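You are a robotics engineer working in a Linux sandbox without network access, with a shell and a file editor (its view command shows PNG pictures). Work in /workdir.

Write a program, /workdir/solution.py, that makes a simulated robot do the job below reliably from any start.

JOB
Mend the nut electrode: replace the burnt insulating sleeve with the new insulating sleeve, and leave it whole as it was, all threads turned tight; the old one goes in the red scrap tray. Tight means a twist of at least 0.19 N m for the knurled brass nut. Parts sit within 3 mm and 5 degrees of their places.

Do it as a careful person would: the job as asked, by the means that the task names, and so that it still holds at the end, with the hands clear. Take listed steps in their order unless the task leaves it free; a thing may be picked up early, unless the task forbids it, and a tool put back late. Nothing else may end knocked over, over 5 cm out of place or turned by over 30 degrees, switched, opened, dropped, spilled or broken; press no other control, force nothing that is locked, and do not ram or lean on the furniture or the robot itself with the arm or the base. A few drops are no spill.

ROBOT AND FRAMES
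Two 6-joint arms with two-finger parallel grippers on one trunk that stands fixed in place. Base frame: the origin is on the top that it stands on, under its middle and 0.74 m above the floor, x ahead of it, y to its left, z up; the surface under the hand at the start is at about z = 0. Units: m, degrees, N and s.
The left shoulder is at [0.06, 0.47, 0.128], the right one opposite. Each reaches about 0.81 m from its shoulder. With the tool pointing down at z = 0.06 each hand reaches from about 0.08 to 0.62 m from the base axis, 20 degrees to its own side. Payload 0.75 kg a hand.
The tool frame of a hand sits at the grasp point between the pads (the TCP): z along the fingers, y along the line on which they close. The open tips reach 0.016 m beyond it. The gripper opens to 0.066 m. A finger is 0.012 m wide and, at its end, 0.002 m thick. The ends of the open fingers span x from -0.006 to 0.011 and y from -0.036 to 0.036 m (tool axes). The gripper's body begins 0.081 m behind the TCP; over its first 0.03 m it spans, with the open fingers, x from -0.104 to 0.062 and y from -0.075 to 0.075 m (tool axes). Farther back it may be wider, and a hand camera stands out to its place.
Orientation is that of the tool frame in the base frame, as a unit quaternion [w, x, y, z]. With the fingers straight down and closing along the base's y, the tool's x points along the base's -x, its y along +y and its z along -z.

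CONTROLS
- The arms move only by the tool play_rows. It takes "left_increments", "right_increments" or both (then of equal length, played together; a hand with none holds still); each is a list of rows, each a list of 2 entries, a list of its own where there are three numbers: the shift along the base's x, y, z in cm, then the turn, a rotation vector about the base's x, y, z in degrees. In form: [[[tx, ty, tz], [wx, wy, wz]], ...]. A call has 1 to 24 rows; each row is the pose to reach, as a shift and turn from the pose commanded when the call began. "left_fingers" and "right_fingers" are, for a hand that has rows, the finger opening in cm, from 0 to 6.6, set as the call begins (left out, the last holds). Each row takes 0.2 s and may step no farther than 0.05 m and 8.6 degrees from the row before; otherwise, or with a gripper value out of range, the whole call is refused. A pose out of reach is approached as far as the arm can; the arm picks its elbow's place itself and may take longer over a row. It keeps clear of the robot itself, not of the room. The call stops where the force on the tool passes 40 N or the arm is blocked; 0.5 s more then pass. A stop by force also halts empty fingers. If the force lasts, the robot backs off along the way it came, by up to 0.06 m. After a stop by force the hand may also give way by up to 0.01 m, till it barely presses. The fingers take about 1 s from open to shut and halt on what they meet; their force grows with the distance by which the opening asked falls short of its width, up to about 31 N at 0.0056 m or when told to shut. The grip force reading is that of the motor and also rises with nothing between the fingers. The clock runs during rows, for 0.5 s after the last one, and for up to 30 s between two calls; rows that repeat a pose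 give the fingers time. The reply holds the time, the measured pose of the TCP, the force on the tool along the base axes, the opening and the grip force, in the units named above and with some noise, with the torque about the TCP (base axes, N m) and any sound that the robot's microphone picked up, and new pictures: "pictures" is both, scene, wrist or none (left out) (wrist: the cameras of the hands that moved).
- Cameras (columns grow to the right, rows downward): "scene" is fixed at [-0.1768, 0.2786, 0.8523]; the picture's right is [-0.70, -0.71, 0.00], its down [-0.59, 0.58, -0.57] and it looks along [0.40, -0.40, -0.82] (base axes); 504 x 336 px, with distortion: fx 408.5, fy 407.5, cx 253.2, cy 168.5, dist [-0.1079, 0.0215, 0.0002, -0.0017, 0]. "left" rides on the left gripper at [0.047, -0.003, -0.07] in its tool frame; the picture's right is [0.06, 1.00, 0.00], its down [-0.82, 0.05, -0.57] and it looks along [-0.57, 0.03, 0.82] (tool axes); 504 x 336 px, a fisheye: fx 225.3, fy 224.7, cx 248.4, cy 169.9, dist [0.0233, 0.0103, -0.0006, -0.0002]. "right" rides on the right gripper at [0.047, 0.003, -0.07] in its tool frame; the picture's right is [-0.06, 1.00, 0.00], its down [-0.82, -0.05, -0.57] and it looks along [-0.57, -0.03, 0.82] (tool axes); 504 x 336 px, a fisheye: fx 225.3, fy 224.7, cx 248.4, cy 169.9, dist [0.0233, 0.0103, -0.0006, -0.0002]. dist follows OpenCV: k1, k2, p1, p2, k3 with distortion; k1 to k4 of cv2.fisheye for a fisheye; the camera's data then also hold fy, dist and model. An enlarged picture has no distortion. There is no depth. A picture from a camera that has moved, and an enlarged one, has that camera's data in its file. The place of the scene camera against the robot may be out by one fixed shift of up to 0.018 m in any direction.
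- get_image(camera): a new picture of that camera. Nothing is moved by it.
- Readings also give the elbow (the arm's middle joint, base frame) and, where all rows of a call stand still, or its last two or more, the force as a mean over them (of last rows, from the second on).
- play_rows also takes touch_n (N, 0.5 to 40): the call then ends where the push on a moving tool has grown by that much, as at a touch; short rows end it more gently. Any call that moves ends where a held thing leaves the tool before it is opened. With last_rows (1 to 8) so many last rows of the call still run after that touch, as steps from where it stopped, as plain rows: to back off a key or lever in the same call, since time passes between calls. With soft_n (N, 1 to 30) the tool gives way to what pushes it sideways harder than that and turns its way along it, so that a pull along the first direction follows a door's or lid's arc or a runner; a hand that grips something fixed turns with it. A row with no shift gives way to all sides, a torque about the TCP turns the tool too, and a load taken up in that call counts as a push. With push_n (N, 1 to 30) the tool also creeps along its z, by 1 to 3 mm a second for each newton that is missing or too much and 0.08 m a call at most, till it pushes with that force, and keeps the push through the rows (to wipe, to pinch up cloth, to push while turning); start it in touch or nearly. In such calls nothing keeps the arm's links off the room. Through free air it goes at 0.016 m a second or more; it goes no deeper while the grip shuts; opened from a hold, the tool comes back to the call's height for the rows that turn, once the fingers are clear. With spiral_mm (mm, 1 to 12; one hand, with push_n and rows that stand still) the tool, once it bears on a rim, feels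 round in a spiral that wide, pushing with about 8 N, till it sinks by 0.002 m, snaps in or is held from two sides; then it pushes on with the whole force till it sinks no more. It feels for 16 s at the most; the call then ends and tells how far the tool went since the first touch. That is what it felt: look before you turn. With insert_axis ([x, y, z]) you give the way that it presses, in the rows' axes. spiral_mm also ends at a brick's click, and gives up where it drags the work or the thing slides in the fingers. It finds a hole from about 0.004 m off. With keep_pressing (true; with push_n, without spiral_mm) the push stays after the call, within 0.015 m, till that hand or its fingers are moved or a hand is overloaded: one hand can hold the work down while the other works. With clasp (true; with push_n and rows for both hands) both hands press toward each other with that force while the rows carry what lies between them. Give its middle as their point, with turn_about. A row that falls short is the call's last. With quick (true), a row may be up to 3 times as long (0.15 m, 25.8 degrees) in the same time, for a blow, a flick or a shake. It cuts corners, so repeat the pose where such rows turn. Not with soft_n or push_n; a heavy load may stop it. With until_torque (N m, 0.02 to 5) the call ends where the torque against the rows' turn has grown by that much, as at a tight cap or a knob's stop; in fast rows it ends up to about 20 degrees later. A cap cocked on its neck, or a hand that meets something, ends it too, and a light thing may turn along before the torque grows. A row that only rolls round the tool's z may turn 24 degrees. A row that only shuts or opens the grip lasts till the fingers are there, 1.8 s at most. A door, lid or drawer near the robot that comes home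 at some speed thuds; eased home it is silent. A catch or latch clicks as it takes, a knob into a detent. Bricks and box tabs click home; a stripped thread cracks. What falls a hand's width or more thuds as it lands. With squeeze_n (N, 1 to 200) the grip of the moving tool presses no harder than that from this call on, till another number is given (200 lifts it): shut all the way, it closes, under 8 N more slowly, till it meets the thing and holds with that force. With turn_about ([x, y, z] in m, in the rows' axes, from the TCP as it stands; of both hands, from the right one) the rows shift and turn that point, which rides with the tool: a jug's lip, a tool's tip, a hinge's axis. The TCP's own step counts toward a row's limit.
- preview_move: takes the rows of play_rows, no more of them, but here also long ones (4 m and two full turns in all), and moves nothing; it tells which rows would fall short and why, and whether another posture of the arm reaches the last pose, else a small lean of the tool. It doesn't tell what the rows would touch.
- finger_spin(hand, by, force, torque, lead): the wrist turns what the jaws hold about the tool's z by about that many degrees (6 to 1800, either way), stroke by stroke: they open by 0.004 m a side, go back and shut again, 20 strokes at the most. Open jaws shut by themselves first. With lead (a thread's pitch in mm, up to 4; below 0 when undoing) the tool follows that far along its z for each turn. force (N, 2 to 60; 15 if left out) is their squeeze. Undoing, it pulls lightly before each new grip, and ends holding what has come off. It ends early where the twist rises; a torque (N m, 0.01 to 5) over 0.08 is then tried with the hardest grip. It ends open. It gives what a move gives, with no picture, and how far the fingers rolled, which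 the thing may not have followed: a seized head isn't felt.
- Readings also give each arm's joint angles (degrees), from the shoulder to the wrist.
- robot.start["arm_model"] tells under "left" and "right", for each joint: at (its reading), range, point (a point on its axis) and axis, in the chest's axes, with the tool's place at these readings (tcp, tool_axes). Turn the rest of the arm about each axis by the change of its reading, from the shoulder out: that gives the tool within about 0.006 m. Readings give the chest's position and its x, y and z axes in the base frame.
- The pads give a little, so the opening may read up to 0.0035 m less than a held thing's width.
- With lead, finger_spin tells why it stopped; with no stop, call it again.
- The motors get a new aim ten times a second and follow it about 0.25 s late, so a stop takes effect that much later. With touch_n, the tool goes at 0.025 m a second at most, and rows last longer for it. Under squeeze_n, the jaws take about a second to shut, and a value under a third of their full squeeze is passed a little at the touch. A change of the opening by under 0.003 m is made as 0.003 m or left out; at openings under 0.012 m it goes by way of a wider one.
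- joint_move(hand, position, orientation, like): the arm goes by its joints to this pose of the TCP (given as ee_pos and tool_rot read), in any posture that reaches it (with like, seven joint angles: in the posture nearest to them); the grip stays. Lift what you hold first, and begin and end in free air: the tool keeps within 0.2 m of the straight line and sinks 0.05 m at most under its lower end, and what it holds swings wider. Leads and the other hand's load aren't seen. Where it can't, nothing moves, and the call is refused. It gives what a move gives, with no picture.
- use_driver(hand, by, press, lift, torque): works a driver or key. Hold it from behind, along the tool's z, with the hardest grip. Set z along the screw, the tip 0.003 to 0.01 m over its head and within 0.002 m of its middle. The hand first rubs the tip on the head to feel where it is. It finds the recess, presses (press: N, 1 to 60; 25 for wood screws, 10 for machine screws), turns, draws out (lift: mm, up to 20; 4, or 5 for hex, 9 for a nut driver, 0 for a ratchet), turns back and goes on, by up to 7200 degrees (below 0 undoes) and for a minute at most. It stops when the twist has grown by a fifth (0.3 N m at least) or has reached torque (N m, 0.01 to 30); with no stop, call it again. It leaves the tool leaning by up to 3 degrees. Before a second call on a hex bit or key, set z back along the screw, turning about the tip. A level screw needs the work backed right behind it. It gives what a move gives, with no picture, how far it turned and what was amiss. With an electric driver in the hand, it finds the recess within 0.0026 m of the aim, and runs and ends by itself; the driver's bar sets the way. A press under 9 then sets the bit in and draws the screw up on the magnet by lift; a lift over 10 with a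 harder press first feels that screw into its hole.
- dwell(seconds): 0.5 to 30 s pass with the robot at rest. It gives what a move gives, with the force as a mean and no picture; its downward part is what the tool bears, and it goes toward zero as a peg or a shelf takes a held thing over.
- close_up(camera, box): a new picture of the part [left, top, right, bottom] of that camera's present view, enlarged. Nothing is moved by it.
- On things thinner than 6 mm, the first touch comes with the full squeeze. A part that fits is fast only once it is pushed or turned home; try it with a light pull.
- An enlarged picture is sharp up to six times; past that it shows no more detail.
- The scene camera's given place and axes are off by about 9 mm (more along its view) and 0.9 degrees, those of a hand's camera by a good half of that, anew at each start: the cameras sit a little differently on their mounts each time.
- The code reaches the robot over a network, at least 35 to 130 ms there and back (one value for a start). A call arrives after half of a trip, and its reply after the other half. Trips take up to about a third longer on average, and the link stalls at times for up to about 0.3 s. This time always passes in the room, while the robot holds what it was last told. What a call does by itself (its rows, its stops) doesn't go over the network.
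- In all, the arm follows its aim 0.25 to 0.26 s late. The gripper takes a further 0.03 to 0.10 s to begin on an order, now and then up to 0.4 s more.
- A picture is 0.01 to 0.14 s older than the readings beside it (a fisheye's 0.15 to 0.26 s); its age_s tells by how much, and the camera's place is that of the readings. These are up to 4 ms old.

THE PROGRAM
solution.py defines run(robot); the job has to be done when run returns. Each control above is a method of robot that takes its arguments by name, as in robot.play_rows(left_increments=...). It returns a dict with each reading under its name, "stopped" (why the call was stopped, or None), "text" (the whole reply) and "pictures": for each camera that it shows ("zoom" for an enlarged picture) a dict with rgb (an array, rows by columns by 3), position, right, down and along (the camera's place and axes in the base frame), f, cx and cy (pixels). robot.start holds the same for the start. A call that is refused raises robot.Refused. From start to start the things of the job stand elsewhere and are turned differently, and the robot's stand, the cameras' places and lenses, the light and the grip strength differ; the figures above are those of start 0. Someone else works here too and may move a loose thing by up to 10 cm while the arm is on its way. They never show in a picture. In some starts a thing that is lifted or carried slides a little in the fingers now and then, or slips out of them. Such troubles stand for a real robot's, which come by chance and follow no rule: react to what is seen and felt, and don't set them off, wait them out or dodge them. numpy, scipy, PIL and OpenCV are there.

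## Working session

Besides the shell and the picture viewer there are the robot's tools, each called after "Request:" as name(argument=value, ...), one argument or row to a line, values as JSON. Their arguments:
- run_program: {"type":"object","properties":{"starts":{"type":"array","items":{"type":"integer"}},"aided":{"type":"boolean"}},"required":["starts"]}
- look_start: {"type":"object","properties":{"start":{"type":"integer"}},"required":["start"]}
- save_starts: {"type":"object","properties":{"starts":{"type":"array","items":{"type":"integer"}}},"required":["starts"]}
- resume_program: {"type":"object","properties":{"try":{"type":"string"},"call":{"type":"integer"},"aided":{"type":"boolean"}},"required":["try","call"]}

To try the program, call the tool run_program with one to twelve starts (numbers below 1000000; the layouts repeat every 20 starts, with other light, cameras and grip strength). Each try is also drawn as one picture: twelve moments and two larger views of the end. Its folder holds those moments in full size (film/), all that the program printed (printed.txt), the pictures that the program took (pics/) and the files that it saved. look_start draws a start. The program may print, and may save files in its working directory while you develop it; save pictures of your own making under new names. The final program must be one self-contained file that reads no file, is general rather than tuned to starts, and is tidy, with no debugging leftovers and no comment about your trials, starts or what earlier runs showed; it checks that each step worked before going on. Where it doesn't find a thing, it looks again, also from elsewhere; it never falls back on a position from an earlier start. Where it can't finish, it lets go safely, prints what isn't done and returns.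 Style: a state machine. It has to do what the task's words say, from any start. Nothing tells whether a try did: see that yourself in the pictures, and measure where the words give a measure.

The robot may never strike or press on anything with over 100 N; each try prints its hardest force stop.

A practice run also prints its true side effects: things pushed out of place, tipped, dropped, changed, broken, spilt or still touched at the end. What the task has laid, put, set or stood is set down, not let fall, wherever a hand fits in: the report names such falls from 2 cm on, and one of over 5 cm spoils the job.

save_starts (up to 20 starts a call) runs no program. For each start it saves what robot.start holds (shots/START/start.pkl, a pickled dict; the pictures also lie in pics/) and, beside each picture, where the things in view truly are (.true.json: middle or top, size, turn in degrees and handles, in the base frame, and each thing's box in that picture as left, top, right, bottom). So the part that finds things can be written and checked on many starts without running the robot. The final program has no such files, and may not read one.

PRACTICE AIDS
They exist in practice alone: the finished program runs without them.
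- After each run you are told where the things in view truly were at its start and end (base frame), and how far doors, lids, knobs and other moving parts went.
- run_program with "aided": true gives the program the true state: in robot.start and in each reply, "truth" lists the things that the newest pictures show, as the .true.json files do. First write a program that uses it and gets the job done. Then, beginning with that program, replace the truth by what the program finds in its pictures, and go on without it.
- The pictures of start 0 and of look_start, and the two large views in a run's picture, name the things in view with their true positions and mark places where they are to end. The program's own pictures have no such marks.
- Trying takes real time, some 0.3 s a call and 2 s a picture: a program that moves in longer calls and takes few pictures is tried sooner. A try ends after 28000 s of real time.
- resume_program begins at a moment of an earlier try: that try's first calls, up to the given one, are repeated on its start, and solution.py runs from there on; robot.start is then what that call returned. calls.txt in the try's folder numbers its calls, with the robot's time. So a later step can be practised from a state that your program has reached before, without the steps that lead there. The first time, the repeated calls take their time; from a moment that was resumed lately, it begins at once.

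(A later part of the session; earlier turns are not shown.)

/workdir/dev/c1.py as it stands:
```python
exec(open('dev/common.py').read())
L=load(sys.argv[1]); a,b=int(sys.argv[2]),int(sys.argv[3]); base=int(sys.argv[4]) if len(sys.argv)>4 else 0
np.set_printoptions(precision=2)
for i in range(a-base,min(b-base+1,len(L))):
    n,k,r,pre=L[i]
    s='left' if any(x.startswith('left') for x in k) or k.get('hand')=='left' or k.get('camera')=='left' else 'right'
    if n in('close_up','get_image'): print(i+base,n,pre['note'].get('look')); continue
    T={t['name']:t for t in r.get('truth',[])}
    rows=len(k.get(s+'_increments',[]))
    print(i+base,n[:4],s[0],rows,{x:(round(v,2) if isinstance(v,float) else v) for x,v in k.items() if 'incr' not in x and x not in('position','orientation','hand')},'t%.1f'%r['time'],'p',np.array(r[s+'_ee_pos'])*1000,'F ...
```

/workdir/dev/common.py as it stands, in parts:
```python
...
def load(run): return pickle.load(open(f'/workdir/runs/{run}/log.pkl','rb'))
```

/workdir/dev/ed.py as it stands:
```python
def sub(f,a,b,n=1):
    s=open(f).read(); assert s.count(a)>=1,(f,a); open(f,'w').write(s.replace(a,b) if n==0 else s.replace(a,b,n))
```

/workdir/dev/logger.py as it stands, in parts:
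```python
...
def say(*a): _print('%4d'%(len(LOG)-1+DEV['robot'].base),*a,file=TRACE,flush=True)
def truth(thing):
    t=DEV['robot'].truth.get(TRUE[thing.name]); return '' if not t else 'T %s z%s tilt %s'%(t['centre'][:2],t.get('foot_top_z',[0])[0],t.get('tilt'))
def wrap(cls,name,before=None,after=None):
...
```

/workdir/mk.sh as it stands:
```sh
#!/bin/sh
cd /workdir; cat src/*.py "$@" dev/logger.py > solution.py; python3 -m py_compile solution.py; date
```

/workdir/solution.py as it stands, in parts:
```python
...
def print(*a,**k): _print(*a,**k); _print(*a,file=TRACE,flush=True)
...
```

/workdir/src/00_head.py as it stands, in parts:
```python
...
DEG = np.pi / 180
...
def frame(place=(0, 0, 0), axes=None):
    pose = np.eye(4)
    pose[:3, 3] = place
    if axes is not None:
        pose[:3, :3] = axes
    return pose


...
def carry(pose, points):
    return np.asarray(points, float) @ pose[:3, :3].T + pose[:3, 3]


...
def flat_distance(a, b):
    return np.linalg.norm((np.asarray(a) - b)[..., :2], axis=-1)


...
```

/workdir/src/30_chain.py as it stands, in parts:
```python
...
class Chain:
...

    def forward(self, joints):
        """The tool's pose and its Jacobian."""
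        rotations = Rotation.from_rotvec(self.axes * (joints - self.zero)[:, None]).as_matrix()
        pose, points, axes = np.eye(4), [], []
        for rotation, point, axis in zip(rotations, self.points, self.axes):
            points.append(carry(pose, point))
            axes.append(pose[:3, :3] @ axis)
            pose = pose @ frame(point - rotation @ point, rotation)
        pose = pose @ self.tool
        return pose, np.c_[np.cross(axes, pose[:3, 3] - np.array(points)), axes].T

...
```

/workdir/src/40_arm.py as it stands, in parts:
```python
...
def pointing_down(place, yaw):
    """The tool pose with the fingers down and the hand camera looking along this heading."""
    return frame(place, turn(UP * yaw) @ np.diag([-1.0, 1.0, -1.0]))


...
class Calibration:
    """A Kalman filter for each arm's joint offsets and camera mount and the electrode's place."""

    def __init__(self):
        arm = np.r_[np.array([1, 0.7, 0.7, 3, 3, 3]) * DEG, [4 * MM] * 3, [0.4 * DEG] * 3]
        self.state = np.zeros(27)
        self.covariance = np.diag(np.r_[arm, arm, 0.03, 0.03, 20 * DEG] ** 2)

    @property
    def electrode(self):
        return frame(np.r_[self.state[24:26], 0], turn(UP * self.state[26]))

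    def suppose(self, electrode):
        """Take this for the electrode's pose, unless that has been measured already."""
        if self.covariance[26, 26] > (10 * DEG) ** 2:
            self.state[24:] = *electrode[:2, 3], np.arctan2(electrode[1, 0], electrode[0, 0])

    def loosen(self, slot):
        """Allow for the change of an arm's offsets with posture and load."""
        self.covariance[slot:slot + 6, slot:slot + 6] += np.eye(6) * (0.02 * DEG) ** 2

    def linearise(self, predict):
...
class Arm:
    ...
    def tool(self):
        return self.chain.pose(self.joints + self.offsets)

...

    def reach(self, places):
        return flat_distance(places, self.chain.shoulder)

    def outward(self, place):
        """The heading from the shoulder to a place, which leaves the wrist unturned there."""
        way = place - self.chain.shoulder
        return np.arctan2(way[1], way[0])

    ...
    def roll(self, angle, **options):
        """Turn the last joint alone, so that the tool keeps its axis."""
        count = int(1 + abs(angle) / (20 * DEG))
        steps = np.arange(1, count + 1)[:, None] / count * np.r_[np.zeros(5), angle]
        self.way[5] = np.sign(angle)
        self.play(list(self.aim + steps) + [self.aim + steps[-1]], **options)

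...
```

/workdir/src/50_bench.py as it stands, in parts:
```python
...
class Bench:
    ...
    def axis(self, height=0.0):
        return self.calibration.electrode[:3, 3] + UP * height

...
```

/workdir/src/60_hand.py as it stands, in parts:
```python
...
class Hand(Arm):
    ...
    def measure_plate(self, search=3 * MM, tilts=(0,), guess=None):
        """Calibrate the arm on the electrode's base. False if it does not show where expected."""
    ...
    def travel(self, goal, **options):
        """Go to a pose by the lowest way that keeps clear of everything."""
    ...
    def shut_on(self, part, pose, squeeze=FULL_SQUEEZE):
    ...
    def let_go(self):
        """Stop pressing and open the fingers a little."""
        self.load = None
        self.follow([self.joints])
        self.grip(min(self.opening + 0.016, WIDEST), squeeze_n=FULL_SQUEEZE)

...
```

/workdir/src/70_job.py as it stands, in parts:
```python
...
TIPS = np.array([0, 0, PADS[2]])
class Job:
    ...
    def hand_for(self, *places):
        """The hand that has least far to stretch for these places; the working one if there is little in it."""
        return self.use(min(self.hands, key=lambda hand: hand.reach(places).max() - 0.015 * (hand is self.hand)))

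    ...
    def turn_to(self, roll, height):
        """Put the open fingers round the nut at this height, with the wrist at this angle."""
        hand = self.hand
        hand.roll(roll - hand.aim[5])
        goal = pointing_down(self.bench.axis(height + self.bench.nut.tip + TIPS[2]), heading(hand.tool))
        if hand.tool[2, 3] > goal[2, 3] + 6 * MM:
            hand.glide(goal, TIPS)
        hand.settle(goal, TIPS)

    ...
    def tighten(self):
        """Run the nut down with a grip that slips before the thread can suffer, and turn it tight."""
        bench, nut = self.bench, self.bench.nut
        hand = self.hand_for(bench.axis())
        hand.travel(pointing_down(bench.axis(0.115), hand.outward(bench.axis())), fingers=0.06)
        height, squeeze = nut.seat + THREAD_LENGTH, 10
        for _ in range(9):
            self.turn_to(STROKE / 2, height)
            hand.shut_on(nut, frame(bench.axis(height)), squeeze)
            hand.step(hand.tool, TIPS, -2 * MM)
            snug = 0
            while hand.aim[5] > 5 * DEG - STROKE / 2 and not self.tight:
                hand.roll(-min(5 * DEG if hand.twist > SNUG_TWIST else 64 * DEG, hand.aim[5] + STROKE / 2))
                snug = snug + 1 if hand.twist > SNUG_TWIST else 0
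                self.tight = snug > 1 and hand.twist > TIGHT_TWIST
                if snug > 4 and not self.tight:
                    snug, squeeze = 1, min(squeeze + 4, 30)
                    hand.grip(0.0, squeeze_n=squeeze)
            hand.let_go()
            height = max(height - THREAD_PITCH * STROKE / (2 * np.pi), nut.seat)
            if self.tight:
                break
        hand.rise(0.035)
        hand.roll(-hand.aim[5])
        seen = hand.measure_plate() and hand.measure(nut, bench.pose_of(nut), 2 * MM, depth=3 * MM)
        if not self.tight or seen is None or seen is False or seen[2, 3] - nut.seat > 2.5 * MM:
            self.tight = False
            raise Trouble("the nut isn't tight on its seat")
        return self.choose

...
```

```bash
cd /workdir && cat runs/019_start9/trace.txt | sed -n '18,400p' | cut -c1-170 | sed 's/: the commanded.*//; s/; the commanded.*//'
```

```text
  45    heading -68 twist 0 gap 14 room gap 100 at [245.17  20.02  80.  ]
  47    plate left 0.92 [ 0.04  0.1  -0.1   0.38 -0.58 -0.37] E [245.86  19.75]
  48    see spatter ring  0.99 [ 0.52  0.83  0.32 -0.27  0.4 ] at [246.37  20.57  80.32] T [0.25, 0.02] z0.08 tilt 0
  54    glide True 6 miss [0.32 0.05 0.34] push -1.0
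  55    shut spatter ring 50.4 hold [ 3.87  0.   20.74] j [66.67 28.48 73.4   2.   77.2  -1.79]
  55 == lift_clear spatter ring t=91
  56    see spatter ring held 0.95 [ 0.12 -0.39  0.53 -0.49  0.18] at [246.68  20.26  80.53] T [0.25, 0.02] z0.08 tilt 0
  64    glide True 8 miss [-0.02  0.35  0.6 ] push -2.1
  65 == park spatter ring t=101
  65    heading -95 twist -15 gap 17 room gap 179 at [130.  70.   0.]
  69    see spatter ring held 0.97 [ 0.    0.02 -0.05  0.09  0.04] at [130.54  70.8   19.37] T [0.134, 0.07] z0.019 tilt 0
  75    glide False 6 miss [ 0.32 -0.14  7.29] push 6.9
  79    see spatter ring  0.98 [-0.25 -0.1   0.69 -0.37  0.41] at [130.07  69.76   0.69] T [0.134, 0.07] z0.0 tilt 0
  79 == unscrew brass nut t=115
  83    plate left 0.94 [ 0.14 -0.35  0.15  0.47 -0.49 -0.29] E [246.5   19.51]
  84    see brass nut  0.67 [ 0.02  0.76  2.25 -0.44  0.38] at [246.53  20.26  62.25] T [0.25, 0.02] z0.06 tilt 0
  91    glide True 6 miss [-0.27 -0.28  0.55] push 2.0
  92    shut brass nut 42.1 hold [ 0.29  0.   21.18] j [  66.61   29.27   75.51    2.2    75.15 -160.07]
  93    roll 20 twist -0.26 T [0.25, 0.02] z0.06 tilt 0
  94    roll 300 twist -0.15 T [0.25, 0.02] z0.062 tilt 0
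  99    shut brass nut 43.5 hold [ 0.85  0.   21.31] j [  66.55   28.98   75.71    2.47   75.09 -159.91]
 100    roll 20 twist -0.15 T [0.25, 0.02] z0.062 tilt 0
 101    roll 300 twist -0.12 T [0.25, 0.02] z0.063 tilt 0
 102    glide False 1 miss [ 0.66  0.63 -6.89] push -14.4
 111    shut brass nut 43.2 hold [-0.11  0.   22.96] j [  66.44   28.68   75.63    2.57   75.06 -159.56]
 112    roll 20 twist -0.15 T [0.25, 0.02] z0.063 tilt 0
 113    roll 300 twist -0.11 T [0.25, 0.02] z0.064 tilt 0
 114    glide False 1 miss [ 0.63  0.21 -6.19] push -11.5
 120    glide True 3 miss [ 0.52 -0.46  0.64] push 0.1
 121    shut brass nut 43.0 hold [ 0.27  0.   21.97] j [  66.46   28.38   76.12    2.56   74.59 -159.79]
 122    roll 20 twist -0.12 T [0.25, 0.02] z0.064 tilt 0
 123    roll 300 twist -0.12 T [0.25, 0.02] z0.066 tilt 0
 124    glide False 1 miss [ 0.48  0.47 -6.9 ] push -14.6
 129    shut brass nut 43.2 hold [-0.03  0.   21.14] j [  66.42   28.07   76.8     2.66   73.68 -159.68]
 130    roll 20 twist -0.07 T [0.25, 0.02] z0.066 tilt 0
 131    roll 300 twist -0.08 T [0.25, 0.02] z0.066 tilt 1
 134    glide True 3 miss [0.48 0.35 0.72] push -4.1
 134 == lift_clear brass nut t=204
 135    see brass nut held 0.72 [ 0.06 -0.87  1.13 -1.16  0.22] at [247.04  18.98  75.75] T [0.25, 0.02] z0.074 tilt 1
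 144    glide True 9 miss [0.05 0.11 0.5 ] push -5.1
 145 == park brass nut t=215
 145    heading -143 twist -75 gap 9 room gap 108 at [195. 135.   0.]
 149    see brass nut held 0.70 [-0.37 -0.21 -0.91 -0.07 -0.22] at [195.29 135.08  22.38] T [0.198, 0.135] z0.021 tilt 0
 155    glide False 6 miss [0.38 0.3  7.29] push 12.2
 159    see brass nut  0.77 [ 0.42  0.43  1.51 -0.27 -0.16] at [195.8  135.72   1.51] T [0.198, 0.136] z0.0 tilt 0
 159 == take_off copper head t=237
 159    heading -68 twist 0 gap 18 room gap 101 at [246.5   19.51  70.  ]
 162    plate left 0.93 [-0.07 -0.04 -0.05 -0.21 -0.35 -0.27] E [247.02  19.33]
 163    see copper head  0.87 [ 0.02  0.39  0.08 -0.12  0.25] at [247.04  19.72  70.08] T [0.25, 0.02] z0.07 tilt 0
 170    glide True 7 miss [-0.4   0.49  0.27] push 2.3
 171    shut copper head 26.0 hold [ 1.34  0.   33.9 ] j [66.63 28.43 72.89  2.15 78.46 -1.68]
 171 == lift_clear copper head t=251
 172    see copper head held 0.89 [-0.4   0.65  0.52  0.25  0.09] at [246.67  20.38  70.52] T [0.249, 0.021] z0.07 tilt 0
 186    glide True 14 miss [-0.34 -0.66  0.64] push -4.0
 187 == park copper head t=266
 187    heading -49 twist 30 gap 26 room gap 150 at [125. 145.   0.]
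 190    see copper head held 0.90 [ 0.06  0.04  0.26  0.01 -0.17] at [124.04 145.57  21.55] T [0.127, 0.147] z0.02 tilt 0
 196    glide False 6 miss [-0.55  0.29  7.61] push 14.3
 200    see copper head  0.94 [-0.25 -0.08  0.64 -0.12  0.27] at [124.19 145.21   0.64] T [0.127, 0.147] z0.0 tilt 0
 200 == take_off guide pin t=281
 200    heading -67 twist 0 gap 18 room gap 108 at [247.02  19.33  68.  ]
 203    plate left 0.91 [-0.17  0.12 -0.14 -0.23 -0.23 -0.09] E [247.05  19.33]
 204    see guide pin  0.91 [-0.36  0.75 -0.21  0.71  0.  ] at [246.69  20.08  67.79] T [0.249, 0.02] z0.068 tilt 1
 213    glide True 9 miss [0.   0.04 0.47] push 2.2
 214    shut guide pin 7.4 hold [ 2.24  0.   50.51] j [66.44 27.83 71.03  2.56 80.77 -2.12]
 214 == lift_clear guide pin t=296
 215    see guide pin held 0.87 [-0.08  0.22  0.74  0.48  0.3 ] at [246.76  20.36  68.74] T [0.25, 0.02] z0.068 tilt 0
 222    glide True 7 miss [-0.01  0.87  0.78] push -2.3
 223 == holster guide pin t=304
 223    heading -56 twist -0 gap -13 room gap 31 at [268.73 164.62   4.  ]
 226    see pin holder  0.61 [-0.82 -5.52  1.02  0.25  0.18] at [267.91 159.11   1.02] T [0.27, 0.16] z0.0 tilt 0
 226    heading -56 twist -0 gap -13 room gap 29 at [267.91 159.11   4.  ]
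 228    see pin holder  0.73 [-0.13 -0.06  2.2  -0.19  0.12] at [267.78 159.04   2.2 ] T [0.27, 0.16] z0.0 tilt 0
 229    see guide pin held 0.82 [ 0.03 -0.14  0.41 -0.43 -0.33] at [266.37 157.97  39.66] T [0.268, 0.159] z0.039 tilt 0
 239    glide False 10 miss [ 0.59 -1.46  6.33] push 13.0
 243    see guide pin  0.81 [ 0.68 -1.24  0.17  0.17  0.32] at [268.46 157.81   4.17] T [0.27, 0.159] z0.004 tilt 0
 243 == take_off burnt sleeve t=323
 246    heading 69 twist 0 gap 7 room gap 83 at [247.05  19.33  50.  ]
 248    plate right 0.95 [-0.17 -0.07  0.06  0.06  0.45  0.19] E [249.11  19.45]
 249    see burnt sleeve  0.61 [-0.04  0.05 -0.15 -0.12  0.26] at [249.06  19.5   49.85] T [0.25, 0.02] z0.05 tilt 0
 255    glide True 6 miss [-0.08  0.09  0.38] push 2.3
 256    shut burnt sleeve 16.6 hold [ 3.3   0.   42.29] j [69.22 37.53 59.17  0.   82.25 -4.99]
 256 == lift_clear burnt sleeve t=344
 257    see burnt sleeve held 0.68 [-0.39 -0.13  0.15 -0.57  0.35] at [248.66  19.37  50.15] T [0.25, 0.02] z0.05 tilt 0
 264    glide True 7 miss [0.11 0.42 0.61] push -2.6
 265 == scrap burnt sleeve t=352
 265    heading 48 twist 0 gap -26 room gap 90 at [ 233.4  -274.38    4.  ]
 268    see burnt sleeve held 0.82 [ 0.6   0.57 -0.37  0.73 -0.79] at [ 232.79 -274.13   42.54] T [0.235, -0.274] z0.043 tilt 1
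 279    glide False 11 miss [0.68 1.1  5.73] push 17.1
 282 == pick_up new sleeve t=371
 282    heading 55 twist -15 gap 27 room gap 101 at [201.24 -83.63  -0.  ]
 284    see new sleeve  0.91 [-4.72  1.1  -0.2   0.21  0.09] at [196.52 -82.53  -0.2 ] T [0.198, -0.083] z0.0 tilt 0
 290    glide True 6 miss [-0.15  0.39  0.16] push 1.9
 291    shut new sleeve 16.8 hold [ 3.18  0.   41.66] j [ 70.57  18.86 100.98   0.55  59.    11.64]
 292 == fit new sleeve t=382
 292    heading 69 twist 0 gap -11 room gap 73 at [249.11  19.45  50.  ]
 295    plate right 0.92 [0.03 0.15 0.19 0.01 0.2  0.01] E [249.52  19.47]
 296    see new sleeve held 0.80 [-0.07 -0.3  -0.06  0.02 -0.12] at [248.69  19.32  84.73] T [0.249, 0.02] z0.085 tilt 0
 305    glide False 9 miss [-0.39 -0.17  6.03] push 11.2
 309    see new sleeve  0.77 [-0.38 -0.85  0.58 -0.55  0.14] at [249.14  18.62  50.58] T [0.25, 0.02] z0.05 tilt 0
 309 == pick_up guide pin t=398
 312    heading -56 twist 0 gap 18 room gap 30 at [268.46 157.81   4.  ]
 314    see guide pin  0.93 [ 2.07  0.38 -0.19  0.14  0.4 ] at [270.53 158.19   3.81] T [0.27, 0.159] z0.004 tilt 0
 323    glide True 9 miss [-0.31 -0.19  0.28] push 1.3
 324    shut guide pin 7.4 hold [ 3.53  0.   51.27] j [ 55.32  11.49 109.6    2.58  57.96  -3.81]
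 330    glide True 6 miss [ 0.29  0.38 -0.22] push -2.5
 331 == fit guide pin t=430
 331    heading -67 twist 0 gap -2 room gap 104 at [249.52  19.47  68.  ]
 334    plate left 0.93 [ 0.07 -0.21 -0.28 -0.15 -0.25 -0.06] E [249.69  19.51]
 335    see guide pin held 0.87 [ 0.15 -0.11  0.82 -0.11 -0.13] at [248.61  18.5  104.16] T [0.249, 0.018] z0.103 tilt 0
 344    glide False 9 miss [-0.46 -0.74  6.89] push 10.5
 348    see guide pin  0.81 [-0.33 -0.48 -0.52  0.24  0.41] at [249.35  19.03  67.48] T [0.249, 0.02] z0.068 tilt 0
 348 == pick_up copper head t=446
 348    heading -49 twist 30 gap 25 room gap 151 at [124.19 145.21   0.  ]
 351    see copper head  0.86 [ 1.74 -1.38  0.88 -0.13  0.22] at [125.93 143.83   0.88] T [0.127, 0.147] z0.0 tilt 0
 359    glide True 8 miss [-0.44  0.03 -0.3 ] push 0.6
 360    shut copper head 25.5 hold [ 2.65  0.   33.92] j [ 77.75   6.82 121.31   2.21  51.22  29.03]
 361 == fit copper head t=461
 361    heading -67 twist -0 gap -0 room gap 97 at [249.69  19.51  70.  ]
 364    plate left 0.93 [-0.03  0.3   0.01 -0.22 -0.2  -0.02] E [249.86  19.48]
 365    see copper head held 0.94 [-0.12 -0.18  1.02  0.02  0.15] at [250.22  18.19 138.28] T [0.25, 0.018] z0.138 tilt 0
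 382    glide False 17 miss [-0.16 -0.44  6.2 ] push 8.2
 386    see copper head  0.84 [-0.   -0.37  0.19 -0.06  0.12] at [249.85  19.11  70.19] T [0.25, 0.02] z0.07 tilt 0
 386 == pick_up brass nut t=486
 386    heading -143 twist -75 gap 10 room gap 109 at [195.8  135.72   0.  ]
 389    see brass nut  0.80 [ 2.39 -1.98  1.39 -0.13  0.03] at [198.19 133.74   1.39] T [0.198, 0.136] z0.0 tilt 0
 396    glide True 7 miss [-0.21 -0.32  0.53] push 2.3
 397    shut brass nut 43.0 hold [ 3.41  0.   20.53] j [ 67.56  12.98 115.41   2.42  51.21 -76.4 ]
 398 == fit brass nut t=502
 398    heading -67 twist -0 gap 2 room gap 88 at [249.86  19.48  66.  ]
 402    plate left 0.93 [-0.32 -0.09  0.15 -0.14 -0.14  0.02] E [249.88  19.49]
 403    see brass nut held 0.71 [-0.21  0.16  1.    0.28 -0.04] at [250.7   18.83 136.7 ] T [0.251, 0.019] z0.136 tilt 0
 420    glide False 17 miss [ 0.04 -0.28  7.17] push 7.5
 424    see brass nut  0.63 [ 0.02  0.03  3.03 -0.13  0.51] at [249.9   19.52  69.03] T [0.25, 0.02] z0.066 tilt 0
 424 == tighten brass nut t=529
 432    glide True 6 miss [-0.37  0.53  0.56] push 2.1
 433    shut brass nut 42.8 hold [ 1.56  0.   19.95] j [ 66.49  28.91  75.57   2.29  75.6  160.01]
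 435    roll -64 twist 0.10 T [0.25, 0.02] z0.066 tilt 0
 436    roll -64 twist 0.12 T [0.25, 0.02] z0.066 tilt 0
 437    roll -64 twist 0.11 T [0.25, 0.02] z0.065 tilt 0
 438    roll -64 twist 0.13 T [0.25, 0.02] z0.065 tilt 0
 439    roll -64 twist 0.12 T [0.25, 0.02] z0.065 tilt 0
 445    shut brass nut 43.7 hold [-0.6   0.   20.86] j [ 66.53  28.59  76.18   2.4   74.33 159.87]
 447    roll -64 twist 0.09 T [0.25, 0.02] z0.065 tilt 0
 448    roll -64 twist 0.09 T [0.25, 0.02] z0.064 tilt 0
 449    roll -64 twist 0.05 T [0.25, 0.02] z0.064 tilt 0
 450    roll -64 twist 0.08 T [0.25, 0.02] z0.064 tilt 0
 451    roll -64 twist 0.13 T [0.25, 0.02] z0.064 tilt 0
 460    shut brass nut 43.0 hold [-2.28  0.   21.34] j [ 66.57  28.61  76.32   2.49  73.75 159.5 ]
 462    roll -64 twist 0.09 T [0.25, 0.02] z0.063 tilt 0
 463    roll -64 twist 0.13 T [0.25, 0.02] z0.063 tilt 0
 464    roll -64 twist 0.05 T [0.25, 0.02] z0.063 tilt 0
 465    roll -64 twist 0.10 T [0.25, 0.02] z0.063 tilt 0
 466    roll -64 twist 0.13 T [0.25, 0.02] z0.062 tilt 0
 475    shut brass nut 43.7 hold [ 0.79  0.   20.4 ] j [ 66.4   28.95  76.19   2.56  74.55 159.99]
 477    roll -64 twist 0.11 T [0.25, 0.02] z0.062 tilt 0
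 478    roll -64 twist 0.14 T [0.25, 0.02] z0.062 tilt 0
 479    roll -64 twist 0.14 T [0.25, 0.02] z0.062 tilt 0
 480    roll -64 twist 0.13 T [0.25, 0.02] z0.061 tilt 0
 481    roll -64 twist 0.14 T [0.25, 0.02] z0.061 tilt 0
 487    shut brass nut 43.2 hold [ 0.01  0.   19.22] j [ 66.43  28.34  77.72   2.5   72.45 159.85]
 489    roll -64 twist 0.14 T [0.25, 0.02] z0.061 tilt 0
 490    roll -64 twist 0.10 T [0.25, 0.02] z0.06 tilt 0
 491    roll -64 twist 0.41 T [0.25, 0.02] z0.06 tilt 0
 492    roll -5 twist 0.20 T [0.25, 0.02] z0.06 tilt 0
 493    roll -64 twist 0.20 T [0.25, 0.02] z0.06 tilt 0
 494    roll -59 twist 0.49 T [0.25, 0.02] z0.06 tilt 0
 494    ! ['stopped in row 2 (left hand): the held thing left the tool
tighten: the left hand was stopped: stopped in row 2 (left hand): the held thing left the tool
 495 == recover brass nut t=638
 497 == tighten brass nut t=640
 509    glide True 8 miss [-0.16 -0.1  -0.36] push 1.5
 510    shut brass nut 43.0 hold [ 2.17  0.   18.05] j [ 66.52  28.74  76.23   2.21  74.94 160.02]
 512    roll -64 twist 0.16 T [0.25, 0.02] z0.06 tilt 0
 513    roll -64 twist 0.16 T [0.25, 0.02] z0.06 tilt 0
 514    roll -64 twist 0.22 T [0.25, 0.02] z0.06 tilt 0
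 515    roll -64 twist 0.32 T [0.25, 0.02] z0.06 tilt 0
 516    roll -5 twist 0.32 T [0.25, 0.02] z0.06 tilt 0
 517    roll -5 twist 0.41 T [0.25, 0.02] z0.06 tilt 0
 518    roll -5 twist 0.38 T [0.25, 0.02] z0.06 tilt 0
 519    roll -5 twist 0.50 T [0.25, 0.02] z0.06 tilt 0
 519    ! ['stopped in row 2 (left hand): the held thing left the tool
tighten: the left hand was stopped: stopped in row 2 (left hand): the held thing left the tool
 520 == recover brass nut t=675
 522 == pick_up spatter ring t=677
 522    heading -95 twist -15 gap 18 room gap 179 at [130.07  69.76   0.  ]
 525    see spatter ring  0.97 [ 2.8  -2.62  0.73 -0.19  0.07] at [132.87  67.14   0.73] T [0.134, 0.07] z0.0 tilt 0
 531    glide True 6 miss [-0.21  0.44 -0.25] push 1.3
 532    shut spatter ring 50.6 hold [ 2.44  0.   19.87] j [ 79.15  20.17 104.04   2.47  55.   -16.36]
 533 == fit spatter ring t=692
 533    heading -67 twist 0 gap 4 room gap 95 at [249.88  19.49  80.  ]
 537    plate left 0.96 [ 0.12  0.3  -0.23  0.36 -0.15 -0.04] E [249.88  19.5 ]
 538    see spatter ring held 0.95 [ 0.   -0.03  0.58 -0.23  0.04] at [249.06  19.39 136.05] T [0.249, 0.02] z0.136 tilt 0
 553    glide False 15 miss [0.43 0.51 6.12] push 10.0
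 557    see spatter ring  0.99 [ 0.59  0.49  1.42 -0.27  0.02] at [250.47  19.99  81.42] T [0.25, 0.021] z0.08 tilt 0
 557 == inspect None t=716
 557 == finish None t=716
 559 == report None t=723
The electrode is mended.
real time 536
```

```bash
cd /workdir && grep -l "finger_spin" runs/*/solution.py | head -20; sed -i "s/(r\['stopped'\] or '')\[:70\])/(r['stopped'] or '')[28:60],[(t.get('turned',t.get('yaw')),t['foot_top_z'][0]) for n,t in T.items() if 'nut' in n])/" dev/c1.py; python3 - <<'E'
exec(open('dev/common.py').read())
L=load('019_start14'); print([t for t in L[100][2]['truth'] if 'nut' in t['name']]); print(L[100][2]['text'])
E
python3 dev/c1.py 019_start14 99 101 | cut -c1-260;python3 dev/c1.py 019_start14 118 120;  python3 dev/c1.py 019_start9 487 495;  python3 dev/c1.py 019_start9 510 521
```

```text
runs/005_start0/solution.py
[{'name': 'knurled brass nut', 'centre': [0.3, -0.03, 0.07], 'size': [0.044, 0.044, 0.02], 'yaw': -90.0, 'tilt': 0, 'foot_top_z': [0.06, 0.08]}]
time: 137.9
left_ee_pos: [0.411, 0.385, 0.3185]
left_tool_rot: [-0.001, 0.136, 0.991, 0.018]
left_wrist_force: [-0.1, -0.4, 0.2]
left_torque: [-0.03, -0.01, -0.03]
left_gripper_width: 0.066
left_finger_force: 0.0
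left_joint angles: [14.7, 3.5, 0.0, 68.2, -2.2, 108.7, -1.6]
left_elbow: [0.135, 0.45, 0.4241]
right_ee_pos: [0.3024, -0.0222, 0.0837]
right_tool_rot: [-0.013, 0.979, 0.203, 0.013]
right_wrist_force: [0.1, -1.4, 0.6]
right_torque: [0.08, -0.08, 0.22]
right_gripper_width: 0.0419
right_finger_force: 31.8
right_joint angles: [61.6, 32.0, 0.0, 71.0, -0.2, 74.8, -141.7]
right_elbow: [0.16, -0.2859, 0.3509]
right joints allow a turn about the tool's z of: [310.0, -30.0]
chest position: [0.0, 0.0002, 0.1281]
chest axes: [[1.0, 0.0, 0.0], [0.0, 1.0, 0.0], [0.0, 0.0, 1.0]]
99 play r 2 {'squeeze_n': 200, 'right_fingers': 0.0} t136.7 p [297.5 -24.1  83.5] F [-3.5, -5.0, 0.7] M [0.06, 0.01, -0.02] w 42.1 32.8 j [  61.8   31.8   71.3    0.3   75.6 -160.6]  [(-90.0, 0.06)]
100 play r 3 {} t137.9 p [302.4 -22.2  83.7] F [0.1, -1.4, 0.6] M [0.08, -0.08, 0.22] w 41.9 31.8 j [  61.6   32.    71.    -0.2   74.8 -141.7]  [(-90.0, 0.06)]
101 play r 17 {} t139.5 p [318.8 -40.3  85.8] F [-0.2, -0.8, -0.8] M [-0.03, 0.0, -0.08] w 0.0 23.8 j [ 59.4  31.8  71.   -1.3  77.2 -79.3] ): the held thing left the tool; [(-69.0, 0.06)]
118 play r 2 {'squeeze_n': 200, 'right_fingers': 0.0} t160.3 p [296.8 -24.8  81.5] F [0.3, 1.8, 4.8] M [0.08, 0.32, -0.05] w 43.0 33.1 j [  61.9   31.5   72.4    0.2   74.6 -159.6]  [(-69.0, 0.06)]
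119 play r 3 {} t161.5 p [297.3 -24.3  81.4] F [-0.5, -1.7, 3.2] M [0.17, 0.0, 0.41] w 42.1 29.2 j [  62.    31.5   72.4    0.    74.4 -140.7]  [(-81.0, 0.06)]
120 play r 17 {} t163.9 p [299.4 -54.6  79.1] F [-2.1, -4.9, 3.6] M [0.1, 0.03, 0.03] w 0.0 24.4 j [ 60.4  30.8  74.   -0.8  79.6 -31.5] ): the force on the tool passed  [(-90.0, 0.06)]
487 play l 2 {'squeeze_n': 10, 'left_fingers': 0.0} t624.9 p [247.6  19.5  81.4] F [2.7, -6.2, 0.4] M [0.09, -0.03, -0.03] w 43.2 8.4 j [ 66.4  28.3  77.8   2.5  72.5 159.9]  [(73.0, 0.061)]
488 play l 2 {} t625.9 p [247.6  19.5  81.4] F [1.9, -2.6, 0.4] M [0.14, -0.02, -0.02] w 43.2 9.4 j [ 66.4  28.3  77.8   2.5  72.4 159.9]  [(73.0, 0.061)]
489 play l 5 {} t627.4 p [247.   18.7  81.2] F [1.3, -5.2, -0.3] M [0.07, 0.09, 0.14] w 42.6 9.4 j [66.5 28.2 78.   2.6 72.1 96.5]  [(13.0, 0.061)]
490 play l 5 {} t629.0 p [247.3  19.   81. ] F [0.3, -2.7, -0.4] M [0.01, 0.09, 0.1] w 42.6 9.5 j [66.5 28.1 78.2  2.5 71.9 32.7]  [(-50.0, 0.06)]
491 play l 5 {} t630.6 p [247.6  20.2  81. ] F [2.1, -3.0, 2.6] M [0.1, 0.1, 0.41] w 43.5 12.3 j [ 66.4  28.1  78.2   2.5  72.1 -30.8]  [(-99.0, 0.06)]
492 play l 2 {} t632.1 p [248.1  22.   81. ] F [1.5, -1.8, 1.4] M [0.18, 0.02, 0.2] w 43.2 8.7 j [ 66.3  28.   78.4   2.4  72.2 -36.2]  [(-101.0, 0.06)]
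493 play l 5 {} t634.2 p [260.6  22.5  81.8] F [5.5, -2.8, -0.5] M [-0.02, -0.02, 0.2] w 38.2 9.0 j [  65.1   27.9   78.4    1.8   71.1 -100.3]  [(-105.0, 0.06)]
494 play l 4 {} t635.9 p [269.9   9.9  92.6] F [12.6, -19.1, -1.0] M [-0.28, -0.21, 0.49] w 28.3 3.5 j [  64.7   27.7   76.8    2.    68.8 -158.9]  [(-105.0, 0.06)]
495 play l 2 {} t638.0 p [264.7   3.3  94.6] F [0.8, -2.2, 0.4] M [0.06, 0.03, 0.03] w 10.6 2.5 j [  65.4   27.6   76.7    2.4   67.9 -159.1] : the held thing left the tool;  [(-105.0, 0.06)]
510 play l 2 {'squeeze_n': 10, 'left_fingers': 0.0} t661.4 p [247.   21.1  85.5] F [1.7, -1.0, 5.7] M [0.17, -0.01, -0.09] w 43.0 9.6 j [ 66.5  28.7  76.3   2.2  75.  160. ]  [(-105.0, 0.06)]
511 play l 2 {} t662.4 p [247.1  20.9  84. ] F [0.8, -2.8, 4.2] M [-0.04, 0.05, -0.05] w 43.0 9.9 j [ 66.5  28.6  76.7   2.3  74.4 159.9]  [(-105.0, 0.06)]
512 play l 5 {} t663.9 p [252.2  21.5  83.1] F [1.9, -2.5, 1.2] M [0.01, 0.01, 0.16] w 42.6 7.9 j [66.1 28.6 76.9  1.8 73.8 96.7]  [(-105.0, 0.06)]
513 play l 5 {} t665.5 p [252.2  15.7  82.6] F [5.8, -11.1, 1.2] M [-0.18, -0.15, 0.16] w 42.6 8.0 j [66.2 28.9 76.5  2.1 72.7 32.9]  [(-105.0, 0.06)]
514 play l 5 {} t667.1 p [247.7  23.4  79.6] F [-0.6, -0.1, 2.1] M [0.04, -0.09, 0.22] w 42.6 8.4 j [ 66.4  28.9  77.1   2.2  74.3 -31.1]  [(-105.0, 0.06)]
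515 play l 5 {} t668.7 p [265.1  27.   79.6] F [8.0, -2.6, -3.6] M [0.23, 0.06, 0.32] w 33.8 5.2 j [ 64.6  28.9  77.    1.3  73.3 -95.1]  [(-105.0, 0.06)]
516 play l 2 {} t669.8 p [267.5  25.6  80. ] F [8.7, -7.6, -5.9] M [0.28, -0.04, 0.32] w 30.4 8.3 j [  64.5   29.    76.8    1.3   72.9 -100.1]  [(-105.0, 0.06)]
517 play l 2 {} t670.8 p [269.5  24.9  80. ] F [10.8, -11.5, -4.3] M [0.29, 0.04, 0.41] w 29.7 8.3 j [  64.3   29.1   76.8    1.3   72.6 -105.2]  [(-105.0, 0.06)]
518 play l 2 {} t672.2 p [271.1  24.   79.8] F [12.3, -12.8, -3.9] M [0.28, -0.02, 0.38] w 28.8 7.9 j [  64.2   29.1   76.7    1.1   72.2 -110.1]  [(-105.0, 0.06)]
519 play l 2 {} t673.2 p [272.3  23.7  80. ] F [12.6, -13.0, -7.3] M [0.3, 0.03, 0.5] w 29.0 9.7 j [  64.1   29.1   76.7    1.1   72.  -114.7]  [(-105.0, 0.06)]
520 play l 2 {} t674.8 p [274.3  19.7  79.5] F [1.1, -2.3, 0.1] M [0.05, 0.05, -0.04] w 17.5 0.8 j [  64.2   29.    77.     1.    70.3 -115.1] : the held thing left the tool;  [(-105.0, 0.06)]
521 play l 5 {} t676.4 p [275.9  17.5 163.1] F [-0.6, 0.2, -2.6] M [-0.03, -0.07, -0.02] w 0.0 10.1 j [  64.    26.2   65.5    1.3   83.8 -115.7]  [(-105.0, 0.06)]
```

```bash
cd /workdir && python3 - <<'E'
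exec(open('dev/ed.py').read())
sub('src/40_arm.py','''        """Turn the last joint alone, so that the tool keeps its axis."""
        count = int(1 + abs(angle) / (20 * DEG))
        steps = np.arange(1, count + 1)[:, None] / count * np.r_[np.zeros(5), angle]
        self.way[5] = np.sign(angle)
''','''        """Turn the last joint alone, anticlockwise from above, so that the tool keeps its axis."""
        count = int(1 + abs(angle) / (21 * DEG))
        steps = np.arange(1, count + 1)[:, None] / count * np.r_[np.zeros(5), angle * self.chain.handed]
        self.way[5] = np.sign(steps[-1, 5])
''')
sub('src/40_arm.py','''    def reach(self, places):''','''    @property
    def rolled(self):
        return self.aim[5] * self.chain.handed

    def reach(self, places):''')
sub('src/30_chain.py','''    def forward(self, joints):''','''    @property
    def handed(self):
        """1 if the last joint counts anticlockwise, seen from behind the tool; else -1."""
        return -np.sign(self.axes[5] @ self.tool[:3, 2])

    def forward(self, joints):''')
sub('src/70_job.py','hand.roll(roll - hand.aim[5])','hand.roll(roll - hand.rolled)')
sub('src/70_job.py','hand.roll(-hand.aim[5])','hand.roll(-hand.rolled)')
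sub('dev/logger.py',"'T %s z%s tilt %s'%(t['centre'][:2],t.get('foot_top_z',[0])[0],t.get('tilt'))","'T %s z%s tilt %s yaw %s'%(t['centre'][:2],t.get('foot_top_z',[0])[0],t.get('tilt'),t.get('yaw'))")
E
cat > dev/res.py <<'E'
import pickle,sys,base64,zlib
S=pickle.load(open(f'/workdir/runs/{sys.argv[1]}/snap.pkl','rb'))
if len(sys.argv)<3: print(sorted(S)); sys.exit()
c=int(sys.argv[2]); open('/tmp/res.py','w').write('RESUME=(%d,%r)\n'%(c,base64.b64encode(zlib.compress(S[c])).decode()))
E
cat > dev/x_torque.py <<'E'
def experiment(j):
    bench,nut=j.bench,j.bench.nut; hand=j.hand_for(bench.axis())
    hand.travel(pointing_down(bench.axis(0.115), hand.outward(bench.axis())), fingers=0.06)
    hand.measure_plate()
    j.turn_to(0,nut.seat); hand.shut_on(nut,frame(bench.axis(nut.seat)))
    def go(a,n):
        for _ in range(n):
            hand.roll(a*DEG); say('        rolled %.1f j6 %.1f open %.1f off'%(hand.rolled/DEG,hand.joints[5]*hand.chain.handed/DEG,hand.opening*1000),(carry(hand.tool,TIPS)-bench.axis())*1000)
            if flat_distance(carry(hand.tool,TIPS),bench.axis())>0.008: return
    go(3,16); go(-3,26); hand.let_go(); j.turn_to(0,nut.seat); hand.shut_on(nut,frame(bench.axis(nut.seat))); go(3,14)
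E
python3 dev/res.py 019_start14; python3 dev/res.py 019_start14 80; ./mk.sh /tmp/res.py dev/x_torque.py; sed -n 78,83p runs/019_start14/calls.txt | cut -c1-150
```

```text
[6, 24, 42, 65, 80, 104, 123, 144]
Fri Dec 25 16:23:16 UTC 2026
78 112.5 s play_rows
79 113.7 s play_rows
80 113.8 s close_up
81 116.1 s play_rows
82 118.1 s play_rows
83 119.5 s play_rows
```

Request:
resume_program(
  try="019_start14",
  call=80,
  aided=true,
)

```text
start 14: the program ran to its end; ended at 198 s after 81 calls; force stops 0; side effects: el nut is still touched; picture: runs/020_start14/film.png
truly, at the start (base frame, m): new insulating sleeve middle [0.082, 0.006, 0.019], turned -145.0 degrees; black guide pin middle [0.3, -0.03, 0.096], turned -90.0 degrees; copper head middle [0.3, -0.03, 0.087], turned -90.0 degrees; white spatter ring middle [0.3, -0.03, 0.087], turned -90.0 degrees; knurled brass nut middle [0.3, -0.03, 0.07], turned -90.0 degrees; scrap top [0.202, -0.185, 0.004], turned -93.0 degrees; pin holder middle [0.32, 0.11, 0.011], turned -90.0 degrees; leaflet middle [0.512, -0.008, 0.133], turned -93.0 degrees; red scrap tray middle [0.202, -0.185, 0.015], turned -93.0 degrees
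truly, at the end (base frame, m): new insulating sleeve middle [0.082, 0.006, 0.019], turned -145.0 degrees; black guide pin middle [0.3, -0.03, 0.096], turned -90.0 degrees; copper head middle [0.3, -0.031, 0.087], turned -90.0 degrees; white spatter ring middle [0.177, -0.059, 0.007], turned -62.0 degrees; knurled brass nut middle [0.3, -0.03, 0.07], turned -61.0 degrees; scrap top [0.202, -0.185, 0.004], turned -93.0 degrees; pin holder middle [0.32, 0.11, 0.011], turned -90.0 degrees; red scrap tray middle [0.202, -0.185, 0.015], turned -93.0 degrees; leaflet middle [0.512, -0.008, 0.133], turned -93.0 degrees
real time 91
```

```bash
cd /workdir && paste - - < <(grep -E "roll" runs/020_start14/trace.txt) | awk '{$1="";print}' | sed 's/T \[.*tilt//; s/  */ /g' | cut -c1-120; grep -v roll runs/020_start14/trace.txt | cut -c1-150
```

```text
 roll 3 twist -0.25 0 yaw -90.0 100 rolled 4.2 j6 3.4 open 43.0 off [-0.08 1.49 64.17]
 roll 3 twist -0.07 0 yaw -90.0 101 rolled 7.2 j6 6.8 open 42.3 off [-0.23 0.81 64.11]
 roll 3 twist -0.27 0 yaw -90.0 102 rolled 10.2 j6 9.2 open 42.1 off [-0.11 1.12 64.2 ]
 roll 3 twist -0.41 0 yaw -89.0 103 rolled 13.2 j6 12.0 open 42.1 off [ 0.02 1.65 64.19]
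 roll 3 twist -0.44 0 yaw -86.0 104 rolled 16.2 j6 15.3 open 42.1 off [-0.08 1.75 64.19]
 roll 3 twist -0.41 0 yaw -83.0 105 rolled 19.2 j6 17.9 open 42.1 off [-0.08 1.75 64.19]
 roll 3 twist -0.37 0 yaw -80.0 106 rolled 22.2 j6 21.3 open 42.1 off [-0.19 1.75 64.19]
 roll 3 twist -0.34 0 yaw -77.0 107 rolled 25.2 j6 24.0 open 42.1 off [-0.19 1.76 64.19]
 roll 3 twist -0.31 0 yaw -74.0 108 rolled 28.2 j6 27.3 open 42.1 off [-0.28 1.73 64.19]
 roll 3 twist -0.23 0 yaw -71.0 109 rolled 31.2 j6 30.4 open 42.1 off [-0.37 1.72 64.19]
 roll 3 twist -0.18 0 yaw -67.0 110 rolled 34.2 j6 33.8 open 42.1 off [-0.38 1.7 64.2 ]
 roll 3 twist -0.13 0 yaw -64.0 111 rolled 37.2 j6 36.9 open 42.1 off [-0.48 1.7 64.2 ]
 roll 3 twist -0.09 0 yaw -61.0 112 rolled 40.2 j6 40.0 open 42.1 off [-0.48 1.7 64.3 ]
 roll 3 twist -0.11 0 yaw -58.0 113 rolled 43.2 j6 43.0 open 42.1 off [-0.48 1.8 64.3 ]
 roll 3 twist -0.11 0 yaw -55.0 114 rolled 46.2 j6 45.8 open 42.1 off [-0.58 1.81 64.3 ]
 roll 3 twist -0.11 0 yaw -52.0 115 rolled 49.2 j6 48.8 open 42.1 off [-0.58 1.81 64.3 ]
 roll -3 twist 0.10 0 yaw -54.0 116 rolled 46.2 j6 47.0 open 42.1 off [-0.58 1.81 64.3 ]
 roll -3 twist 0.13 0 yaw -57.0 117 rolled 43.2 j6 44.2 open 42.1 off [-0.51 1.82 64.3 ]
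 roll -3 twist 0.13 0 yaw -60.0 118 rolled 40.2 j6 41.1 open 42.1 off [-0.4 1.83 64.2 ]
 roll -3 twist 0.12 0 yaw -63.0 119 rolled 37.2 j6 37.9 open 42.1 off [-0.39 1.84 64.19]
 roll -3 twist 0.18 0 yaw -66.0 120 rolled 34.2 j6 35.3 open 42.1 off [-0.3 1.83 64.2 ]
 roll -3 twist 0.23 0 yaw -69.0 121 rolled 31.2 j6 32.0 open 42.1 off [-0.3 1.93 64.19]
 roll -3 twist 0.27 0 yaw -72.0 122 rolled 28.2 j6 29.2 open 42.1 off [-0.2 1.93 64.19]
 roll -3 twist 0.29 0 yaw -75.0 123 rolled 25.2 j6 26.5 open 42.1 off [-0.21 1.96 64.19]
 roll -3 twist 0.29 0 yaw -78.0 124 rolled 22.2 j6 22.9 open 42.1 off [-0.09 1.95 64.19]
 roll -3 twist 0.41 0 yaw -81.0 125 rolled 19.2 j6 20.3 open 42.1 off [-0.01 1.95 64.09]
 roll -3 twist 0.42 0 yaw -84.0 126 rolled 16.2 j6 17.4 open 42.1 off [-0. 1.93 64.1 ]
 roll -3 twist 0.41 0 yaw -87.0 127 rolled 13.2 j6 14.2 open 42.1 off [ 0. 1.82 64.2 ]
 roll -3 twist 0.41 0 yaw -89.0 128 rolled 10.2 j6 11.5 open 42.1 off [ 0.11 1.81 64.2 ]
 roll -3 twist 0.78 0 yaw -90.0 129 rolled 7.2 j6 9.1 open 42.1 off [ 0.38 2.34 64.08]
 roll -3 twist 0.72 0 yaw -90.0 130 rolled 4.2 j6 5.7 open 42.6 off [ 0.15 1.37 64.1 ]
 roll -3 twist 0.78 0 yaw -90.0 131 rolled 1.2 j6 2.9 open 42.8 off [-0.19 0.61 64.23]
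 roll -3 twist 0.69 0 yaw -90.0 132 rolled -1.8 j6 -0.3 open 43.0 off [-0.63 -0.37 63.96]
 roll -3 twist 0.75 0 yaw -90.0 133 rolled -4.8 j6 -3.2 open 43.0 off [-1.37 -1.54 63.79]
 roll -3 twist 0.45 0 yaw -90.0 134 rolled -7.8 j6 -6.6 open 42.6 off [-2.47 -2.48 63.83]
 roll -3 twist 0.54 0 yaw -90.0 135 rolled -10.8 j6 -9.5 open 42.1 off [-3.33 -2.92 64.06]
 roll -3 twist 0.13 0 yaw -90.0 136 rolled -13.8 j6 -13.4 open 42.1 off [-3.64 -2.71 64.06]
 roll -3 twist 0.16 0 yaw -90.0 137 rolled -16.8 j6 -16.4 open 42.1 off [-3.1 -1.95 63.93]
 roll -3 twist 0.24 0 yaw -90.0 138 rolled -19.8 j6 -19.5 open 42.1 off [-2.4 -1.41 63.8 ]
 roll -3 twist 0.55 0 yaw -90.0 139 rolled -22.8 j6 -21.9 open 42.1 off [-1.44 -0.69 64.07]
 roll -3 twist 0.60 0 yaw -90.0 140 rolled -25.8 j6 -24.6 open 42.3 off [-0.86 -0.05 63.84]
 roll -3 twist 0.63 0 yaw -90.0 141 rolled -28.8 j6 -27.2 open 42.6 off [-1.29 -0.37 63.86]
 roll 3 twist -0.10 0 yaw -90.0 148 rolled 2.9 j6 2.3 open 42.6 off [-0.63 -0.72 64.06]
 roll 3 twist -0.14 0 yaw -90.0 149 rolled 5.9 j6 5.2 open 42.1 off [-1.01 -1.71 64.05]
 roll 3 twist -0.24 0 yaw -90.0 150 rolled 8.9 j6 7.9 open 42.1 off [-1.02 -2.14 64.06]
 roll 3 twist -0.40 0 yaw -90.0 151 rolled 11.9 j6 11.0 open 42.1 off [-0.8 -1.16 64.13]
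 roll 3 twist -0.42 0 yaw -88.0 152 rolled 14.9 j6 13.9 open 42.1 off [-0.72 -1.27 64.13]
 roll 3 twist -0.42 0 yaw -85.0 153 rolled 17.9 j6 16.9 open 42.1 off [-0.64 -1.35 64.23]
 roll 3 twist -0.35 0 yaw -82.0 154 rolled 20.9 j6 20.1 open 42.1 off [-0.52 -1.43 64.22]
 roll 3 twist -0.36 0 yaw -79.0 155 rolled 23.9 j6 23.1 open 42.1 off [-0.4 -1.49 64.41]
 roll 3 twist -0.30 0 yaw -76.0 156 rolled 26.9 j6 26.0 open 42.1 off [-0.29 -1.44 64.49]
 roll 3 twist -0.28 0 yaw -73.0 157 rolled 29.9 j6 29.2 open 42.1 off [-0.21 -1.52 64.48]
 roll 3 twist -0.25 0 yaw -70.0 158 rolled 32.9 j6 32.0 open 42.1 off [-0.1 -1.52 64.48]
 roll 3 twist -0.17 0 yaw -67.0 159 rolled 35.9 j6 35.0 open 42.1 off [ 0.02 -1.52 64.58]
 roll 3 twist -0.18 0 yaw -64.0 160 rolled 38.9 j6 38.1 open 42.1 off [ 0.11 -1.52 64.58]
 roll 3 twist -0.15 0 yaw -61.0 161 rolled 41.9 j6 41.3 open 42.1 off [ 0.22 -1.63 64.58]
  84    plate right 0.99 [ 0.19  0.17  0.04  0.02 -0.12  0.03] E [298.62 -32.67]
  93    glide True 8 miss [-0.86 -0.72 -1.77] push 1.8
  99    shut brass nut 43.0 hold [ 0.65  0.   20.6 ] j [61.86 32.43 71.22  0.22 75.7  -1.  ]
 147    shut brass nut 43.0 hold [-0.4   0.   20.44] j [62.11 32.   71.98 -0.42 75.1   0.31]
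real time 91
```

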